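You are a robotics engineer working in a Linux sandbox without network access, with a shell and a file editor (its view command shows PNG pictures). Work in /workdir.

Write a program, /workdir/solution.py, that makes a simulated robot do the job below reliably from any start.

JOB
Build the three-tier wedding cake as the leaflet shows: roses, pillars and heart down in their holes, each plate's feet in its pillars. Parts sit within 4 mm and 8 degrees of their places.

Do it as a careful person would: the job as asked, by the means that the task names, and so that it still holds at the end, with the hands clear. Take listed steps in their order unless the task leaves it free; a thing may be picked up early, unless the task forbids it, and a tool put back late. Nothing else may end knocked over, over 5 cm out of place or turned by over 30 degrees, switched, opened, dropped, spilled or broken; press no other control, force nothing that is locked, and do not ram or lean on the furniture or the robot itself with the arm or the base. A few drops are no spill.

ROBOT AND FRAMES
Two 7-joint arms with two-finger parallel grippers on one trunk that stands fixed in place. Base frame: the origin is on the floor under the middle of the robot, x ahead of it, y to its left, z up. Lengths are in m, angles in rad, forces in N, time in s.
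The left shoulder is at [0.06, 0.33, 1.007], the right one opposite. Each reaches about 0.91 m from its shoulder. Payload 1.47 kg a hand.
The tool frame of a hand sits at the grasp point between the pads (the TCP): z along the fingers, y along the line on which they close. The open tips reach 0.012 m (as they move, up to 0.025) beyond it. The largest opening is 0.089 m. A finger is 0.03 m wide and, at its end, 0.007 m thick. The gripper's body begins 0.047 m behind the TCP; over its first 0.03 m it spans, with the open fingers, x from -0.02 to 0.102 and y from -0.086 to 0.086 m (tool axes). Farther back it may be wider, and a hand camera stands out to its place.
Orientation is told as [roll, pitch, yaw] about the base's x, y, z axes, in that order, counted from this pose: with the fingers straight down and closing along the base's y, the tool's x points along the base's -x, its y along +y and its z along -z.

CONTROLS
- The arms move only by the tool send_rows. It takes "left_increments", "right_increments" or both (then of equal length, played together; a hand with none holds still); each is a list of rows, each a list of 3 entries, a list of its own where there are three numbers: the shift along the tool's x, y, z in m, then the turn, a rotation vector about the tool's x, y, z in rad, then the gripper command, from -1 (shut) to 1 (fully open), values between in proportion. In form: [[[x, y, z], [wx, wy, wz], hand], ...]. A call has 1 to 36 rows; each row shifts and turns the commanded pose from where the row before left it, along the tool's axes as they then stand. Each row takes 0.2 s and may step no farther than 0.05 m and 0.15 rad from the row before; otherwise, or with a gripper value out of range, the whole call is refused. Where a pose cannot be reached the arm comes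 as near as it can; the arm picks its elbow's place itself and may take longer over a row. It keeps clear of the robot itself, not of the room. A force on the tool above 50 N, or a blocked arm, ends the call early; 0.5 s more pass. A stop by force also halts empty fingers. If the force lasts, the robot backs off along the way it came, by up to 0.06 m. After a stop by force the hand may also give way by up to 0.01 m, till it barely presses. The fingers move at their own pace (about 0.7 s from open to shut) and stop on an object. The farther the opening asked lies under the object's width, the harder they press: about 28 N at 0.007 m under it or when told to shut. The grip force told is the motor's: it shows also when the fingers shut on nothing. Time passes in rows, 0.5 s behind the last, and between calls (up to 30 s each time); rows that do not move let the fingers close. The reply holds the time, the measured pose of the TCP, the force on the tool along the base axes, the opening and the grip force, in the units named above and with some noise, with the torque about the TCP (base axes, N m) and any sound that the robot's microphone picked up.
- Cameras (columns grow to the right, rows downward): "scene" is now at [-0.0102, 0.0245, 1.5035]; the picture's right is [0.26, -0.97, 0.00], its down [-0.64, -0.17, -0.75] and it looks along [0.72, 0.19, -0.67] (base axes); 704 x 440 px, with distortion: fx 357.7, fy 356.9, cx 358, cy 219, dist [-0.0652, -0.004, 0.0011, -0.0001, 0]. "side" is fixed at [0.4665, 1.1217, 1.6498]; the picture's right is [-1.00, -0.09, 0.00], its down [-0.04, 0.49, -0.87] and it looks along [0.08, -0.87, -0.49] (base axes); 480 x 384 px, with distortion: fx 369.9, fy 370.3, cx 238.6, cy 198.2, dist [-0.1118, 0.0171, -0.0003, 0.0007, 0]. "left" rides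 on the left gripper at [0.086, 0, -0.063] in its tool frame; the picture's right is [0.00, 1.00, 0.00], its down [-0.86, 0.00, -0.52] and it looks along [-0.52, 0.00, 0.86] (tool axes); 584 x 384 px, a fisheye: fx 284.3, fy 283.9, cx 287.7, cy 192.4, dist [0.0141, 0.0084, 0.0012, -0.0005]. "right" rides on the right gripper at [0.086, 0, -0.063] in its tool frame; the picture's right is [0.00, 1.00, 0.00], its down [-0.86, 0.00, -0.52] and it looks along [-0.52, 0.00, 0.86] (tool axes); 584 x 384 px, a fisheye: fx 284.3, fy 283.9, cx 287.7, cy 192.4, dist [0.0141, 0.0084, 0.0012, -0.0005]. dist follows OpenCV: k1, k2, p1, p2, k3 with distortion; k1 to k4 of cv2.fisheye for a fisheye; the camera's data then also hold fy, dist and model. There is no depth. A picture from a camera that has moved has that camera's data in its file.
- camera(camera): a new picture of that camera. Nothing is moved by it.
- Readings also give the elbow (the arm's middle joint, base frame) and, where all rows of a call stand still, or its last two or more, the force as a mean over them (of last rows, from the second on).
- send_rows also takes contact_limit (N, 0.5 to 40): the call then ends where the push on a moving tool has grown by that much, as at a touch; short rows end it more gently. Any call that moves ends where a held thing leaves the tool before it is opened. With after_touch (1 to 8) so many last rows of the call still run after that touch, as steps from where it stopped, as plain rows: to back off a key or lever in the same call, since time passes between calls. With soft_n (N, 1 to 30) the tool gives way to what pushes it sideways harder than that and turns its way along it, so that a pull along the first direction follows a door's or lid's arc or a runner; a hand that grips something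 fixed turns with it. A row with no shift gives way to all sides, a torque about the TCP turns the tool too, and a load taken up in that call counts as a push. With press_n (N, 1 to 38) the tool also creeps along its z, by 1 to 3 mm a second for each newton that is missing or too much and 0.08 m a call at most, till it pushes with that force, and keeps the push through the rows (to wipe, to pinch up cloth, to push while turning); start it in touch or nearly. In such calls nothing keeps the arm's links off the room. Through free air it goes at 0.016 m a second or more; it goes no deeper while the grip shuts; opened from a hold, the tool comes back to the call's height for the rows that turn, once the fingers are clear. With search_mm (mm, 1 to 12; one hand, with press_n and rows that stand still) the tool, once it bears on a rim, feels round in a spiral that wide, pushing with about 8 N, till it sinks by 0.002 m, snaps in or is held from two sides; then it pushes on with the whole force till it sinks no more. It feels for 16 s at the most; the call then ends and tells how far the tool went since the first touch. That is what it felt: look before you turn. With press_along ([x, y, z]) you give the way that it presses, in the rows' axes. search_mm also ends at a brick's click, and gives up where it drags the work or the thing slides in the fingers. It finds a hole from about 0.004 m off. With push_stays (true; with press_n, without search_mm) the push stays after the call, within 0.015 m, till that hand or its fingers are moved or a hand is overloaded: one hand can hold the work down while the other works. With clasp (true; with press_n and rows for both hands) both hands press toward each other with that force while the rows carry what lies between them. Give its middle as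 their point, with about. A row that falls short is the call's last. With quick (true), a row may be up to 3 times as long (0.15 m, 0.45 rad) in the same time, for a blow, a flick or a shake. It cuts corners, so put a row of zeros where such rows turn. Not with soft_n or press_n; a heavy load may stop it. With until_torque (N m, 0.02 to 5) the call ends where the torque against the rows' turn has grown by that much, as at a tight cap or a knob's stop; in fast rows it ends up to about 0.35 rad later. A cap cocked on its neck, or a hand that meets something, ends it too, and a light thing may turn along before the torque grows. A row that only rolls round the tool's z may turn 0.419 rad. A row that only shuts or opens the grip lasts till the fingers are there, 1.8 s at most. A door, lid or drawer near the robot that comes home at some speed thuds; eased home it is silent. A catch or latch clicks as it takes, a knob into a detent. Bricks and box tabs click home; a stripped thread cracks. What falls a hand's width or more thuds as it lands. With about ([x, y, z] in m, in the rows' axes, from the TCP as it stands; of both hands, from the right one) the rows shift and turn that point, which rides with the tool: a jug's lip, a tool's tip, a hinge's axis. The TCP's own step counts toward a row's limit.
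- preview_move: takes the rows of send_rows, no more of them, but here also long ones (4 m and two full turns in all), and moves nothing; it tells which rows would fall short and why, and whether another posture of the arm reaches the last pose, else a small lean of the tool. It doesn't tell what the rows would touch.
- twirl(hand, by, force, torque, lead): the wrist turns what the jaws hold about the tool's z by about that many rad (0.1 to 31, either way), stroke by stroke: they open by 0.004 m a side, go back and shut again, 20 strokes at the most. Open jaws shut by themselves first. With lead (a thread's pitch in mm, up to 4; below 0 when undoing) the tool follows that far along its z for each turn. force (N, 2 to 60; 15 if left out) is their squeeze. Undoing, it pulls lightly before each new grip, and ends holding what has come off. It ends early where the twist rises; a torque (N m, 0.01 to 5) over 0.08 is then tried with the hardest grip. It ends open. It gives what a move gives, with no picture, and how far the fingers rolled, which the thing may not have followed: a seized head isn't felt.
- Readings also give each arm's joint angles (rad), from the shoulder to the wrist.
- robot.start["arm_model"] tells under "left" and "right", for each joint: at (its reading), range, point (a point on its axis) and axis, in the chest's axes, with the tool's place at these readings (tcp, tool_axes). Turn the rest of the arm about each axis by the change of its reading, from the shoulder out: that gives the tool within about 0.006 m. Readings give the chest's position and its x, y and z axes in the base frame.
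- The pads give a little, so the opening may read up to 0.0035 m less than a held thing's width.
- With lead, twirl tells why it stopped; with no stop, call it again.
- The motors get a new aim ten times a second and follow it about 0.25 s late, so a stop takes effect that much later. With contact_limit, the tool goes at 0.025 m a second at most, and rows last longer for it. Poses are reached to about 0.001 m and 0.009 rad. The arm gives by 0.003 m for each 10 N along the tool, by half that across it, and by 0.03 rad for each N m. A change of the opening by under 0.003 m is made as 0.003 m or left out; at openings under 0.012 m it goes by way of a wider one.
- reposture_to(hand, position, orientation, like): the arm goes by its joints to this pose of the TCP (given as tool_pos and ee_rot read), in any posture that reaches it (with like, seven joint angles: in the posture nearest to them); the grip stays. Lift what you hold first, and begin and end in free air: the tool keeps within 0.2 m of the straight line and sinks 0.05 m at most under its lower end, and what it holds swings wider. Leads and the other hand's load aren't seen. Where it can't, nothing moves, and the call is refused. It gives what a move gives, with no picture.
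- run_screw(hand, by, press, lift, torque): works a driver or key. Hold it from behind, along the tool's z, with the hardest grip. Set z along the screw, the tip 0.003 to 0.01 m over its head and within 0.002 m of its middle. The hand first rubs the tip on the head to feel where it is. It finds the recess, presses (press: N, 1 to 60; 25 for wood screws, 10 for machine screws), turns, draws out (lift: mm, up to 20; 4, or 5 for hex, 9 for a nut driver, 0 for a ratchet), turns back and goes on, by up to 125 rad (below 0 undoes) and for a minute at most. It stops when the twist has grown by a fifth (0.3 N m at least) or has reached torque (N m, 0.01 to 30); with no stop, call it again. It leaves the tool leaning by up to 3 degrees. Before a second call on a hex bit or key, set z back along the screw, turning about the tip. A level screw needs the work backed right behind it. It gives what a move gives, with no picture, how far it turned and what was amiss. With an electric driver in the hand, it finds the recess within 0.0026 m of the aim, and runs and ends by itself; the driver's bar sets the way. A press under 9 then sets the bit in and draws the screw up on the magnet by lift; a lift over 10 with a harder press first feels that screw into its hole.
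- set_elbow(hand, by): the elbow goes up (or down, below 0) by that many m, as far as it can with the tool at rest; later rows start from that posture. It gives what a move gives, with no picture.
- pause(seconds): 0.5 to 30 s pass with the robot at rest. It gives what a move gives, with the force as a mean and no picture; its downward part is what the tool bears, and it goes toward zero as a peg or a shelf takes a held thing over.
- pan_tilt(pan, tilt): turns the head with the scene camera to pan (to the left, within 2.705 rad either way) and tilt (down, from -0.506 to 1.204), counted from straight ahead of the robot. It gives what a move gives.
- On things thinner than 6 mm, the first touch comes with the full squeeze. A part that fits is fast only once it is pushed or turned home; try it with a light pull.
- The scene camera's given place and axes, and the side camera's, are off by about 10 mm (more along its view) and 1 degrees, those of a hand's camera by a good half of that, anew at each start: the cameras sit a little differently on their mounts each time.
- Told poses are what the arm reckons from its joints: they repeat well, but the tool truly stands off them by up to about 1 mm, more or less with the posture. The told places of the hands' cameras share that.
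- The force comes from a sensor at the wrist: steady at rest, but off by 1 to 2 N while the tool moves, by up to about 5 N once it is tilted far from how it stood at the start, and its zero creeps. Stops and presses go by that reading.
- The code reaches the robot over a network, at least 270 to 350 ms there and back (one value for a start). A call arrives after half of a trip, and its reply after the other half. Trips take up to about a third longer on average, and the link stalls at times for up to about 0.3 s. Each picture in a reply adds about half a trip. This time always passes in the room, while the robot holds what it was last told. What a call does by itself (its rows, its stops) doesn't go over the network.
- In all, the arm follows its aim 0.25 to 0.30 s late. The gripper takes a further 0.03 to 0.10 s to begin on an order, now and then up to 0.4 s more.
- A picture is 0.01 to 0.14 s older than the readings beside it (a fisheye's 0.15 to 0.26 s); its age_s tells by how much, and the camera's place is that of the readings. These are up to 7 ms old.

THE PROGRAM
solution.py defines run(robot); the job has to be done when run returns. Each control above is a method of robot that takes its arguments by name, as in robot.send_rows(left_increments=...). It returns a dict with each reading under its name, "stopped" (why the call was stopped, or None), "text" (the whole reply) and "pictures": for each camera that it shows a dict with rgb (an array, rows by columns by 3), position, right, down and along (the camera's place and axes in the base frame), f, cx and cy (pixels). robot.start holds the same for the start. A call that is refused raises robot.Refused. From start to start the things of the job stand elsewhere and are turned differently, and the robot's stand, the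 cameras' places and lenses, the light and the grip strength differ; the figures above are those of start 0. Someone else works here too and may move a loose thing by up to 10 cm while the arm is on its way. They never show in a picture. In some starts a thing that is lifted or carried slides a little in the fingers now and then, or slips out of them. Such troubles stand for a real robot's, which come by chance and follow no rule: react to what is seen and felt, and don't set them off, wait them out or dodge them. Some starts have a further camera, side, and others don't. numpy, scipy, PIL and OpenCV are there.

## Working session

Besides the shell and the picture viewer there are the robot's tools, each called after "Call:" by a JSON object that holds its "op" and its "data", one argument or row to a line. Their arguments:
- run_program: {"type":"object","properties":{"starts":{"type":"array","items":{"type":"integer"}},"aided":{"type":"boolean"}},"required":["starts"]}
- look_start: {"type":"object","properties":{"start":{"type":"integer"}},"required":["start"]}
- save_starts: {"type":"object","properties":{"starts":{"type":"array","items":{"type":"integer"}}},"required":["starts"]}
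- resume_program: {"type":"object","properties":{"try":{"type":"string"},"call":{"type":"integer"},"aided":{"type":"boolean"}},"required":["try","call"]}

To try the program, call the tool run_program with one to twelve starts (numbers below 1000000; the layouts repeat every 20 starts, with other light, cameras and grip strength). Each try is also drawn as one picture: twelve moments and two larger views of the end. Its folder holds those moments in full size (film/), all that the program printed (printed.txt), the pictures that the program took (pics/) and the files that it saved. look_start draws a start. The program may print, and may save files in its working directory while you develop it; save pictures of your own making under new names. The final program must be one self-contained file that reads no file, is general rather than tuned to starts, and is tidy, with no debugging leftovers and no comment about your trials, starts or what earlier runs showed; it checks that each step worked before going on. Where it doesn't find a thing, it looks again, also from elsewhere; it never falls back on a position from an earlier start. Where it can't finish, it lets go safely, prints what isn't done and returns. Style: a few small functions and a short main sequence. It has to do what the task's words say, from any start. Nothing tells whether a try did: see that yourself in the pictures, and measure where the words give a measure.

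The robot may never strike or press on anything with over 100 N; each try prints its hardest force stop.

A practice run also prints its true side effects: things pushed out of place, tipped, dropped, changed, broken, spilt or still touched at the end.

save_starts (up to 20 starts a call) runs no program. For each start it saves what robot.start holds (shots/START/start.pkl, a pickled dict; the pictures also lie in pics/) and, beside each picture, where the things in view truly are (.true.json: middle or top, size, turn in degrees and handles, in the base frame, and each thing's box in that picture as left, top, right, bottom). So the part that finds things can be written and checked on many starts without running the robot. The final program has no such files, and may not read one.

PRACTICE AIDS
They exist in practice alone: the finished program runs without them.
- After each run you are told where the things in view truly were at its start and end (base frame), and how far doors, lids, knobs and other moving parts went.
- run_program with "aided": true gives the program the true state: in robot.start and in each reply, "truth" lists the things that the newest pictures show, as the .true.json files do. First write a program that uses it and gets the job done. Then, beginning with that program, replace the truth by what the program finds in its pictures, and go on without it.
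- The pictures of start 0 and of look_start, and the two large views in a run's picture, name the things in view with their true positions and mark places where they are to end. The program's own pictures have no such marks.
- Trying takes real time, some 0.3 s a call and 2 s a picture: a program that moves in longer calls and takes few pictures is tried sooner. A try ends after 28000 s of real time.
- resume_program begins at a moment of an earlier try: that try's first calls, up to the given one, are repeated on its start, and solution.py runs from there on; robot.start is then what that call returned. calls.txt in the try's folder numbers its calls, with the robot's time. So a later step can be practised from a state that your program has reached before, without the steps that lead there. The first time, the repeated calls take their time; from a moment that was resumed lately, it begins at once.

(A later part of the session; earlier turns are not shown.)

```bash
cd /workdir; ls; cat mk.sh; wc -l src/*; cat src/a_model.py src/b_hand.py
```

```text
dev
mk.sh
pics
runs
shots
solution.py
src
start0
#!/bin/bash
# mk.sh [final|extra.py]
cd /workdir/src
if [ "$1" = final ]; then cat [a-y]_*.py | grep -v '# DEV$' > ../solution.py; else cat [a-z]_*.py $1 > ../solution.py; fi
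cd ..; python -c "import solution"; wc -l solution.py
  129 src/a_model.py
  201 src/b_hand.py
  268 src/c_sight.py
  229 src/d_work.py
  174 src/e_tier.py
   67 src/x1.py
   45 src/x2.py
   85 src/x3.py
   10 src/z_dev.py
 1208 total
"""Builds the three-tier wedding cake of the leaflet with two arms and their hand cameras."""
from collections import namedtuple
from itertools import permutations, product

import cv2
import numpy as np
from numpy import radians
from numpy.linalg import norm
from scipy.optimize import least_squares
from scipy.spatial.transform import Rotation

# ---------------------------------------------------------------- the kit

# A peg is anything that stands in a hole. Its heights count from the surface it stands on.
PegKind = namedtuple("PegKind", "name count radius height pin grip colour")
RED = PegKind("red rose", 1, 0.021, 0.028, 0.020, 0.031, "red")
PINK = PegKind("pink rose", 4, 0.016, 0.021, 0.020, 0.029, "pink")
YELLOW = PegKind("yellow rose", 4, 0.0135, 0.017, 0.020, 0.029, "gold")
LONG = PegKind("long pillar", 4, 0.013, 0.066, 0.022, 0.056, "white")
SHORT = PegKind("short pillar", 4, 0.012, 0.046, 0.022, 0.036, "white")
HEART = PegKind("heart", 1, 0.025, 0.054, 0.020, 0.046, "gold")

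# Radii of the plate, the cake, and the rings of rose holes and pillar holes.
TierKind = namedtuple("TierKind", "name plate cake height roses pillars centre_hole")
BOTTOM = TierKind("bottom tier", 0.120, 0.100, 0.083, 0.079, 0.052, True)
MIDDLE = TierKind("middle tier", 0.086, 0.068, 0.060, 0.052, 0.036, False)
TOP = TierKind("top tier", 0.066, 0.048, 0.056, None, None, True)

HOLDER_HEIGHT = 0.023
RISER_HEIGHT = 0.025
PLATE_THICKNESS = 0.004
FOOT_LENGTH = 0.006
USUAL_WORK_HEIGHT = 0.82  # only starts the search; the true height is measured

UP = np.array([0.0, 0.0, 1.0])
FINGERS_DOWN = np.diag([-1.0, 1.0, -1.0])


class Trouble(Exception):
    """A step did not work."""


def turned(vector):
    return Rotation.from_rotvec(vector).as_matrix()


def turn_of(matrix):
    return Rotation.from_matrix(matrix).as_rotvec()


def level(angle):
    """The level unit vector at this angle from the base's x."""
    return np.array([np.cos(angle), np.sin(angle), 0.0])


def bearing(vector):
    return np.arctan2(vector[1], vector[0])


def nearest_turn(angle, period, near=0.0):
    return near + (angle - near + period / 2) % period - period / 2


def aim(heading, tilt, roll=0.0):
    """Tool axes with the fingers `tilt` from straight down; without roll the camera is on top."""
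    ahead = level(heading)
    z = np.sin(tilt) * ahead - np.cos(tilt) * UP
    y = np.cross(ahead, UP)
    return np.column_stack([np.cross(y, z), y, z]) @ turned([0, 0, roll])


class Peg:
    def __init__(self, kind, at):
        self.kind, self.at, self.yaw, self.placed = kind, np.array(at, float), 0.0, False


class Tier:
    """`at` is the middle of the cake's top, `axes` its orientation."""

    def __init__(self, kind, at, yaw):
        self.kind, self.at, self.axes = kind, np.array(at, float), turned(yaw * UP)

    @property
    def yaw(self):
        return bearing(self.axes[:, 0])

    def ring(self, radius, phase):
        if radius is None:
            return []
        return [self.at + self.axes @ level(phase + i * np.pi / 2) * radius for i in range(4)]

    def rose_holes(self):
        return [self.at] * self.kind.centre_hole + self.ring(self.kind.roses, 0.0)

    def pillar_holes(self):
        return self.ring(self.kind.pillars, np.pi / 4)

    def holes(self):
        """The places of all holes, and which of them are the wide ones."""
        narrow, wide = self.rose_holes(), self.pillar_holes()
        return np.array(narrow + wide), np.arange(len(narrow + wide)) >= len(narrow)


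class Scene:
    """What is known about the table: tiers, pegs and their stands."""

    def __init__(self):
        self.tiers, self.pegs, self.stands, self.mat = {}, [], [], None

    def columns(self, without=None):
        """Everything as upright cylinders: rows of x, y, radius, top."""
        rows = [(0.0, 0.0, 9.0, self.mat)] + self.stands
        for tier in self.tiers.values():
            if tier is not without:
                x, y, z = tier.at
                rows.append((x, y, tier.kind.cake, z))
                rows.append((x, y, tier.kind.plate, z - tier.kind.height + 0.008))
        rows += [(*peg.at[:2], peg.kind.radius, peg.at[2] + peg.kind.height)
                 for peg in self.pegs if peg is not without]
        return np.array(rows)

    def gaps(self, points, without=None):
        """How far these points stay from each thing."""
        columns = self.columns(without)
        aside = np.hypot(points[:, :1] - columns[:, 0], points[:, 1:2] - columns[:, 1]) - columns[:, 2]
        above = points[:, 2:] - columns[:, 3]
        return np.maximum(aside, above).min(axis=0)


# ---------------------------------------------------------------- the hands

CAMERA_AT = np.array([0.086, 0.0, -0.063])
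FINGER_HALF_WIDTH = 0.015


def tip_length(gap):
    """How far the fingertips reach beyond the TCP."""
    return np.interp(gap, [0.0, 0.03, 0.06, 0.089], [0.024, 0.0245, 0.0205, 0.012])


def box_points(*spans):
    axes = [np.linspace(a, b, int(abs(b - a) / 0.014) + 2) for a, b in spans]
    return np.stack(np.meshgrid(*axes), axis=-1).reshape(-1, 3)


def gripper_points(gap):
    """Points that fill the gripper, its camera and the wrist, in the tool frame."""
    tip, pad, width = tip_length(gap), gap / 2, (-FINGER_HALF_WIDTH, FINGER_HALF_WIDTH)
    half = np.vstack([
        box_points(width, (pad, pad + 0.007), (tip - 0.013, tip)),
        box_points(width, (pad, pad + 0.015), (tip - 0.032, tip - 0.013)),
        box_points(width, (pad, pad + 0.030), (tip - 0.055, tip - 0.034)),
        box_points(width, (0.0, 0.056 + 0.34 * gap), (-0.056, -0.042)),
        box_points((-0.020, 0.020), (0.0, 0.052), (-0.077, -0.047)),
        box_points((-0.038, 0.038), (0.0, 0.045), (-0.230, -0.080)),
        box_points((-0.062, -0.038), (0.0, 0.018), (-0.120, -0.082)),
        box_points((0.040, 0.105), (0.0, 0.020), (-0.085, -0.050))])
    return np.vstack([half, half * [1, -1, 1]])


class Arm:
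    """The kinematics of one arm."""

    def __init__(self, start, name):
        model = start["arm_model"][name]
        chest, origin = np.array(start["chest axes"]).T, np.array(start["chest position"])
        self.side = 1 if name == "left" else -1
        self.zero, self.limits = np.array(model["at"]), np.array(model["range"])
        self.points = np.array(model["point"]) @ chest.T + origin
        self.axes = np.array(model["axis"]) @ chest.T
        self.axes /= norm(self.axes, axis=1, keepdims=True)
        self.tcp, self.tool = chest @ model["tcp"] + origin, chest @ np.array(model["tool_axes"]).T
        self.shoulder = self.points[0]

    def forward(self, joints):
        """The tool's place and axes, and the Jacobian."""
        rotation, shift, points, axes = np.eye(3), np.zeros(3), [], []
        steps = turned(self.axes * (joints - self.zero)[:, None])
        for point, axis, step in zip(self.points, self.axes, steps):
            points.append(rotation @ point + shift)
            axes.append(rotation @ axis)
            shift, rotation = shift + rotation @ (point - step @ point), rotation @ step
        tcp, axes = rotation @ self.tcp + shift, np.array(axes)
        return tcp, rotation @ self.tool, np.vstack([np.cross(axes, tcp - points).T, 0.3 * axes.T])

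    def posture(self, place, axes):
        """Joint angles for a pose with the elbow up, or None where it is out of easy reach."""
        liked = np.array([-self.side * bearing(place - self.shoulder), 0.6, 0, 2.0, 0, -0.3, 0])
        joints = liked.copy()
        for step in range(70):
            tcp, tool, jacobian = self.forward(joints)
            error = np.r_[place - tcp, 0.3 * turn_of(axes @ tool.T)]
            inverse = jacobian.T @ np.linalg.inv(jacobian @ jacobian.T + 1e-4 * np.eye(6))
            change = inverse @ error
            if step < 40:
                change += 0.2 * (np.eye(7) - inverse @ jacobian) @ (liked - joints)
            elif norm(error) < 1e-4:
                return joints if joints[3] > 0.75 else None
            change *= 0.3 / max(0.3, abs(change).max())
            joints = np.clip(joints + change, self.limits[:, 0] + 0.05, self.limits[:, 1] - 0.05)
        return None


def between(first, second, step, turn):
    """Poses along the straight way from one pose to another, the last one included."""
    shift, twist = second[0] - first[0], turn_of(first[1].T @ second[1])
    count = int(max(norm(shift) / step, norm(twist) / turn)) + 1
    return [(first[0] + shift * part, first[1] @ turned(twist * part))
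            for part in np.arange(1, count + 1) / count]


class Hand:
    """One arm with its gripper and camera. A pose is a pair of place and axes."""

    def __init__(self, robot, name, scene):
        self.robot, self.name, self.scene = robot, name, scene
        self.arm = Arm(robot.start, name)
        self.side = self.arm.side
        self.mount = np.zeros(6)  # the camera's shift and turn from where it is told to be
        self.offset = np.zeros(3)  # brings this arm's readings into the scene's frame
        self.white = np.zeros(3)  # the colour of icing in this camera
        self.load, self.load_points = None, np.zeros((0, 3))
        self.read(robot.start)
        self.goal, self.opening = self.pose, self.gap

    def read(self, reply):
        self.axes = Rotation.from_euler("xyz", reply[self.name + "_ee_rot"]).as_matrix() @ FINGERS_DOWN
        self.place = self.offset + reply[self.name + "_tool_pos"]
        self.pose = self.place, self.axes
        self.gap = reply[self.name + "_finger_gap"]
        self.force = np.array(reply[self.name + "_force"])
        self.joints = np.array(reply[self.name + "_joint angles"])
        self.reply = reply  # DEV

    def follow(self, poses, **options):
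        """Plays one row for each pose. Returns why the arm stopped early, if it did."""
        grip = float(np.clip(self.opening / 0.0445 - 1, -1, 1))
        for first in range(0, len(poses), 36):
            rows, begun = [], self.goal[0]
            for place, axes in poses[first:first + 36]:
                was_at, was = self.goal
                rows.append([(was.T @ (place - was_at)).tolist(), turn_of(was.T @ axes).tolist(), grip])
                self.goal = place, axes
            reply = self.robot.send_rows(**{self.name + "_increments": rows}, **options)
            self.read(reply)
            log(self.name, "rows", len(rows), "at", self.place, "err", (self.place - self.goal[0]) * 1e3, "q", self.joints.round(2), "F", self.force, "gap", self.gap, "t", reply["clock"], reply["stopped"] or "")  # DEV
            if reply["stopped"] and "row's line" in reply["stopped"]:
                line = self.goal[0] - begun
                self.goal = begun + line * (line @ (self.place - begun)) / (line @ line), self.goal[1]
            elif reply["stopped"]:
                self.goal = self.pose
            if reply["stopped"]:
                return reply["stopped"]
        return None

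    def move(self, *poses, step=0.035, turn=0.12):
        """Goes straight from pose to pose and checks that it arrived."""
        way = [row for pair in zip((self.goal,) + poses, poses) for row in between(*pair, step, turn)]
        stopped = self.follow(way)
        if stopped or norm(self.place - poses[-1][0]) > 0.008:
            self.goal = self.pose
            raise Trouble(f"the {self.name} arm did not arrive ({stopped or 'out of reach'})")

    def raised(self, height):
        return self.goal[0] + height * UP, self.goal[1]

    def set_gap(self, opening):
        self.opening = opening
        self.follow([self.goal])

    def raise_elbow(self):
        self.read(self.robot.set_elbow(hand=self.name, by=0.3))
        log(self.name, "elbow", self.reply[self.name + "_elbow"], "err", (self.place - self.goal[0]) * 1e3, "q", self.joints.round(2), self.reply["clock"], self.reply["text"][:200])  # DEV

    def reposture(self, place, axes):
        """Goes to a pose by the joints, into the elbow-up posture. Needs plenty of room."""
        joints = self.arm.posture(place, axes)
        angles = Rotation.from_matrix(axes @ FINGERS_DOWN).as_euler("xyz")
        self.read(self.robot.reposture_to(hand=self.name, position=(place - self.offset).tolist(),
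                                          orientation=angles.tolist(), like=joints.tolist()))
        self.goal = (place, axes) if norm(self.place - place) < 0.003 else self.pose
        log(self.name, "reposture", self.place, "q", self.joints.round(2))  # DEV

    def gaps(self, pose, opening, without=None):
        points = np.vstack([gripper_points(opening), self.load_points])
        return self.scene.gaps(pose[0] + points @ pose[1].T, without or self.load)

    def route(self, target):
        """The shortest of a few ways to a pose that keeps clear of everything."""
        opening = max(self.opening, self.gap)
        wanted = np.minimum(0.012, np.minimum(*(self.gaps(p, opening) for p in (self.goal, target))) - 0.002)
        top = max(self.goal[0][2], target[0][2])
        ways = [[target]]
        for back, rise in product((0.0, 0.06), (0.0, 0.025, 0.05, 0.09, 0.14, 0.22)):
            ways.append([(np.r_[place[:2] - back * level(bearing(axes[:, 2]))[:2], top + rise], axes)
                         for place, axes in (self.goal, target)] + [target])

        def shortfall(way):
            poses = [p for pair in zip([self.goal] + way, way) for p in between(*pair, 0.015, 0.1)]
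            return max(0.0, max((wanted - self.gaps(pose, opening)).max() for pose in poses))

        ways.sort(key=lambda way: norm(np.diff([p for p, _ in [self.goal] + way], axis=0), axis=1).sum())
        return next((way for way in ways if shortfall(way) == 0), None) or min(ways, key=shortfall)

    def travel(self, target, **pace):
        self.move(*self.route(target), **pace)

    def rest_pose(self):
        return np.array([0.66, 0.47 * self.side, self.scene.mat + 0.2]), aim(radians(10) * self.side, radians(60))

    def rest(self):
        if norm(self.place - self.rest_pose()[0]) > 0.02:
            self.travel(self.rest_pose(), step=0.045)

    def heading_to(self, place):
        return bearing(place - self.arm.shoulder)

    def look(self):
        view = View(self.robot.camera(camera=self.name)["pictures"][self.name], self)
        keep(self, view)  # DEV
        return view


def facing(target, axes, distance, up=10, aside=0):
    """The pose that shows a target so many degrees above and beside the camera's axis."""
    pitch = radians(up) - np.arctan2(0.52, 0.86)
    ray = np.array([np.sin(pitch), np.tan(radians(aside)), np.cos(pitch)])
    return target - axes @ (CAMERA_AT + distance * ray / norm(ray)), axes
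```

```bash
cd /workdir; cat src/c_sight.py
```

```text
# ---------------------------------------------------------------- sight

class View:
    """A picture of a hand's fisheye camera."""

    def __init__(self, picture, hand):
        self.picture, self.hand, self.tool = picture, hand, hand.pose
        self.logs = np.log(picture["rgb"].astype(np.float32) + 4)
        self.told = Rotation.from_matrix(np.c_[picture["right"], picture["down"], picture["along"]]).as_matrix()

    def camera(self, mount=None):
        mount = self.hand.mount if mount is None else mount
        return self.hand.offset + self.picture["position"] + self.told @ mount[:3], self.told @ turned(mount[3:])

    def pixels(self, points, mount=None):
        origin, axes = self.camera(mount)
        local, picture = (points - origin) @ axes, self.picture
        aside = np.hypot(local[..., 0], local[..., 1]) + 1e-9
        angle = np.arctan2(aside, local[..., 2])
        scale = angle * np.polyval(np.r_[picture["dist"][::-1], 1.0], angle ** 2) / aside
        return local[..., :2] * scale[..., None] * [picture["f"], picture["fy"]] + [picture["cx"], picture["cy"]]

    def colours(self, points):
        """Log colours at a grid of points, counted from the icing's; black outside the picture."""
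        pixels = self.pixels(points).astype(np.float32)
        return cv2.remap(self.logs, pixels, None, cv2.INTER_LINEAR, borderValue=(1.4,) * 3) - self.hand.white


def grid(centre, half, cell, axes=np.eye(3)):
    """Points of a rectangle in the plane of the first two axes."""
    u, v = (np.arange(-int(h / cell), int(h / cell) + 1) * cell for h in np.broadcast_to(half, 2))
    return centre + u[:, None, None] * axes[:, 0] + v[None, :, None] * axes[:, 1]


def brightness(colours):
    return np.exp(colours.mean(axis=-1)).astype(np.float32)


def likeness(colours, name):
    """From 0 to 1: how much each point has the named colour."""
    red, gold, light = colours[..., 0] - colours[..., 1], colours[..., 1] - colours[..., 2], colours[..., 1]
    limits = {"red": [(red - 0.7) / 0.2],
              "pink": [(red - 0.2) / 0.2, (0.8 - red) / 0.1, (0.05 - gold) / 0.1, (-0.85 - light) / 0.2],
              "petal": [(red - 0.2) / 0.25, (0.1 - gold) / 0.1],
              "gold": [(gold - 0.32) / 0.2],
              "white": [(light + 0.4) / 0.7, (0.1 - gold) / 0.06, (0.1 - red) / 0.06]}[name]
    return np.clip(np.min(limits, axis=0) + 0.5, 0, 1).astype(np.float32)


def ring_mean(image, inner, outer, cell):
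    """At each point, the image's mean over a ring around it."""
    reach = int(outer / cell) + 1
    radius = np.hypot(*np.mgrid[-reach:reach + 1, -reach:reach + 1]) * cell
    kernel = np.clip(np.minimum(outer - radius, radius - inner if inner else cell) / cell + 0.5, 0, 1)
    return cv2.filter2D(image, -1, kernel / kernel.sum())


def peak(score, points):
    """The highest score and its place."""
    index = np.unravel_index(score.argmax(), score.shape)
    return score[index], points[index]


def dark_spots(view, points):
    """Round dark spots on icing within a grid of points: their places, and which are wide."""
    cell = norm(points[1, 0] - points[0, 0])
    image = brightness(view.colours(points))
    kernel = np.ones((int(0.02 / cell) | 1,) * 2)
    ground = cv2.morphologyEx(cv2.GaussianBlur(image, (0, 0), 0.0005 / cell), cv2.MORPH_CLOSE, kernel)
    excess = 0.78 - image / ground
    count, labels, stats, _ = cv2.connectedComponentsWithStats((excess > 0).astype(np.uint8))
    places, wide = [], []
    for label in range(1, count):
        left, top, width, height, area = stats[label]
        window = np.s_[top:top + height, left:left + width]
        diameter = 2 * cell * np.sqrt(area / np.pi)
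        if (0.004 < diameter < 0.02 and 0.6 < width / height < 1.6 and area > 0.62 * width * height
                and ground[window].min() > 0.45 * np.percentile(ground, 95)):
            weight = np.minimum(excess[window], 0.15) * (labels[window] == label)
            places.append(np.tensordot(weight, points[window], 2) / weight.sum())
            wide.append(diameter > 0.0108)
    return np.reshape(places, (-1, 3)), np.array(wide, bool)


def table_grid(height, cell):
    """Points over all that the arms can reach in front of the robot."""
    return grid(np.array([0.76, 0.0, height]), (0.26, 0.62), cell)


def search_tier(view, kind, points, near_yaw=0.0):
    """Finds a tier by its pattern of holes, seen anywhere near the height of these points."""
    places, wide = dark_spots(view, points)
    spots = places[:, 0] + 1j * places[:, 1]
    holes, wide_holes = Tier(kind, np.zeros(3), 0.0).holes()
    model = holes[:, 0] + 1j * holes[:, 1]
    best = 5, None, None
    for first, second in permutations(spots[wide], 2):
        factor = (second - first) / (model[-1] - model[-2])
        centre = first - factor * model[-2]
        if 0.87 < abs(factor) < 1.15:
            hits = (abs(centre + factor * model[:, None] - spots).min(axis=1) < 0.004).sum()
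            best = max(best, (hits, centre, factor), key=lambda item: item[0])
    _, centre, factor = best
    if centre is None:
        return None
    origin = view.camera()[0]
    seen = np.array([centre.real, centre.imag, points[0, 0, 2]])
    return Tier(kind, origin + (seen - origin) / abs(factor), nearest_turn(np.angle(factor), np.pi / 2, near_yaw))


def sight_holes(view, tier, within=0.006):
    """The tier's holes that show near where they are expected: (view, number, pixel) for each."""
    places, wide = dark_spots(view, grid(tier.at, tier.kind.cake + within, 0.0004, tier.axes))
    sightings = []
    for number, (hole, is_wide) in enumerate(zip(*tier.holes())):
        away = norm(places - hole, axis=1) + (wide != is_wide)
        if len(away) and away.min() < within:
            sightings.append((view, number, view.pixels(places[away.argmin()])))
    return sightings


def shifted(tier, change):
    """A copy of the tier, shifted and turned by six numbers."""
    copy = Tier(tier.kind, tier.at + change[:3], 0.0)
    copy.axes = turned(change[3:]) @ tier.axes
    return copy


def misfit(tier, sightings, mount=None):
    holes = tier.holes()[0]
    return np.concatenate([view.pixels(holes[number], mount) - pixel for view, number, pixel in sightings])


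def fit_tier(tier, sightings, freedom):
    """The tier's pose that fits the sightings; `freedom` is how unsure each of the six numbers is."""
    def errors(change):
        return np.r_[misfit(shifted(tier, change * freedom), sightings) / 0.4, change]

    return shifted(tier, least_squares(errors, np.zeros(6), loss="soft_l1").x * freedom)


def sight_fingertips(view):
    """The pixel of the middle of the shut fingers' front edge, seen against icing, and its place."""
    place, axes = view.tool
    tip, cell = place + axes @ [FINGER_HALF_WIDTH, 0, tip_length(0)], 0.0002
    points = grid(tip, (0.012, 0.006), cell, axes[:, [1, 2, 0]])
    image = brightness(view.colours(points))
    dark = np.clip((np.percentile(image, 85) - image) / np.ptp(np.percentile(image, [15, 85])) * 2 - 0.5, 0, 1)
    across = dark[:, :12].mean(axis=1)
    middle = np.average(np.arange(len(across)), weights=across)
    length = dark[np.add.outer([-22, 14], np.arange(9)).ravel() + int(middle)].mean(axis=0).sum()
    return view.pixels(points[0, 0] + cell * (middle * axes[:, 1] + (length - 0.5) * axes[:, 2])), tip


def fit_mount(hand, tier, sightings, fingertips=None):
    """Fits the camera's mounting together with the pose of the level tier that it saw."""
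    def errors(x):
        holes = misfit(shifted(tier, np.r_[x[6:9], 0, 0, x[9]]), sightings, x[:6])
        if fingertips is None:
            return holes
        view, pixel, tip = fingertips
        return np.r_[holes, np.tile(view.pixels(tip, x[:6]) - pixel, 40)]

    fit = least_squares(errors, np.r_[hand.mount, np.zeros(4)], loss="soft_l1", x_scale=0.001)
    hand.mount = fit.x[:6]
    log(hand.name, "mount", hand.mount * 1e3, "n", len(sightings), "rms", np.sqrt(np.mean(fit.fun ** 2)))  # DEV
    return shifted(tier, np.r_[fit.x[6:9], 0, 0, fit.x[9]])


def mark_height(kind):
    """The height at which a peg is looked for."""
    return kind.height * (1.0 if kind.colour == "white" else 0.75 if kind is HEART else 0.6)


def peg_score(view, kind, points):
    """Up to 1: how well a standing peg of this kind shows at each point."""
    cell, radius = norm(points[1, 0] - points[0, 0]), kind.radius
    image = likeness(view.colours(points), kind.colour)
    if kind is HEART:
        return ring_mean(image, 0, 0.004, cell)
    if kind.colour == "white":
        dark = ring_mean(image, 0, 0.006, cell) + ring_mean(image, radius + 0.001, radius + 0.004, cell)
        return ring_mean(image, 0.0075, radius - 0.001, cell) - dark / 2
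    return ring_mean(image, 0, 0.85 * radius, cell) - ring_mean(image, 1.25 * radius, 1.7 * radius, cell)


def search_pegs(views, kind, seat, count, taken):
    """Up to `count` standing pegs that two views agree on, away from the (place, radius) pairs taken."""
    points = table_grid(seat + mark_height(kind), 0.0015)
    score = np.sort([peg_score(view, kind, points) for view in views], axis=0)[-2]
    found = []
    for _ in range(count):
        for place, radius in taken + [(peg.at, 0.02) for peg in found]:
            score[norm(points[..., :2] - place[:2], axis=-1) < radius + 0.01] = 0
        value, place = peak(score, points)
        log("search", kind.name, value, place)  # DEV
        if value > 0.35:
            found.append(Peg(kind, np.r_[place[:2], seat]))
    return found


def socket_score(view, points):
    """How well the edge of a pillar's socket shows at each point."""
    cell, image = norm(points[1, 0] - points[0, 0]), np.maximum(view.colours(points).mean(axis=-1), -0.7)
    return ring_mean(image, 0.0072, 0.0095, cell) - ring_mean(image, 0.005, 0.0068, cell)


def centre_peg(view, kind, near):
    """The exact place and yaw of a peg seen from above, or None if it doesn't stand there."""
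    height, cell = mark_height(kind), 0.0002
    points = grid(near + height * UP, kind.radius + 0.016, cell)
    away = norm(points[..., :2] - near[:2], axis=-1)
    if kind.colour == "white":
        value, place = peak(socket_score(view, points) * (away < 0.012), points)
        log("socket", value, (place - height * UP - near) * 1e3)  # DEV
        return (place - height * UP, 0.0) if value > 0.12 else None
    image = likeness(view.colours(points), "gold" if kind.colour == "gold" else "petal")
    outlines = cv2.findContours((cv2.blur(image, (5, 5)) > 0.5).astype(np.uint8),
                                cv2.RETR_EXTERNAL, cv2.CHAIN_APPROX_SIMPLE)[0]
    mask = np.zeros(image.shape, np.uint8)
    cv2.drawContours(mask, sorted(outlines, key=cv2.contourArea)[-1:], -1, 1, cv2.FILLED)
    spots = points[mask > 0] - height * UP
    share = len(spots) * cell ** 2 / (np.pi * kind.radius ** 2)
    log("blob", kind.name, share, (spots.mean(axis=0) - near) * 1e3 if len(spots) else "")  # DEV
    if kind is HEART:
        return centre_heart(spots) if 0.12 < share < 0.45 else None
    return (spots.mean(axis=0) - kind.radius * ROSE_BULGE, 0.0) if 0.55 < share < 1.25 else None


ROSE_BULGE = np.array([0.0, 0.1, 0.0])  # a bloom's outline is lopsided by this share of its radius


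def centre_heart(spots):
    """The heart's place and the way it faces, from the points of its two lobes."""
    lobes = spots[norm(spots - spots.mean(axis=0), axis=1) > 0.012]
    middle = lobes.mean(axis=0)
    wide = np.linalg.svd(lobes - middle, full_matrices=False)[2][0]
    middle += wide * np.percentile((lobes - middle) @ wide, [2, 98]).mean()
    return middle, nearest_turn(bearing(wide) + np.pi / 2, np.pi)


def search_top_tier(views, height, others):
    """Finds the top tier: a single hole with nothing but icing around it."""
    for view in views:
        places, wide = dark_spots(view, table_grid(height, 0.001))
        for place in places[~wide]:
            points = grid(place, 0.036, 0.001)
            around = abs(norm(points - place, axis=-1) - 0.023) < 0.013
            if (likeness(view.colours(points), "white")[around] > 0.3).mean() > 0.97 and all(
                    norm((place - other.at)[:2]) > other.kind.cake + 0.02 for other in others):
                return place
    return None


def garland_yaw(view, tier):
    """A tier's yaw from the eight swags of its garland: the one nearest to the yaw known so far."""
    origin = tier.axes.T @ (view.camera()[0] - tier.at)
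    angles = bearing(origin) + radians(np.arange(-45, 45, 0.5))
    depths = np.arange(0.005, 0.034, 0.0003)
    around = np.array([level(angle) for angle in angles]) * (tier.kind.cake + 0.001)
    colours = view.colours(tier.at + (around[:, None] - depths[:, None] * UP) @ tier.axes.T)
    gold = np.clip(colours[..., 1] - colours[..., 2] - 0.1, 0, None) ** 2 + 1e-9
    sag = gold @ depths / gold.sum(axis=1)
    wave = np.mean(-(sag - np.polyval(np.polyfit(angles, sag, 0), angles)) * np.exp(8j * angles))
    log("garland", abs(wave), np.degrees(np.angle(wave) / 8))  # DEV
    return tier.yaw + (np.angle(wave) / 8 if abs(wave) > 0.0015 else 0.0)
```

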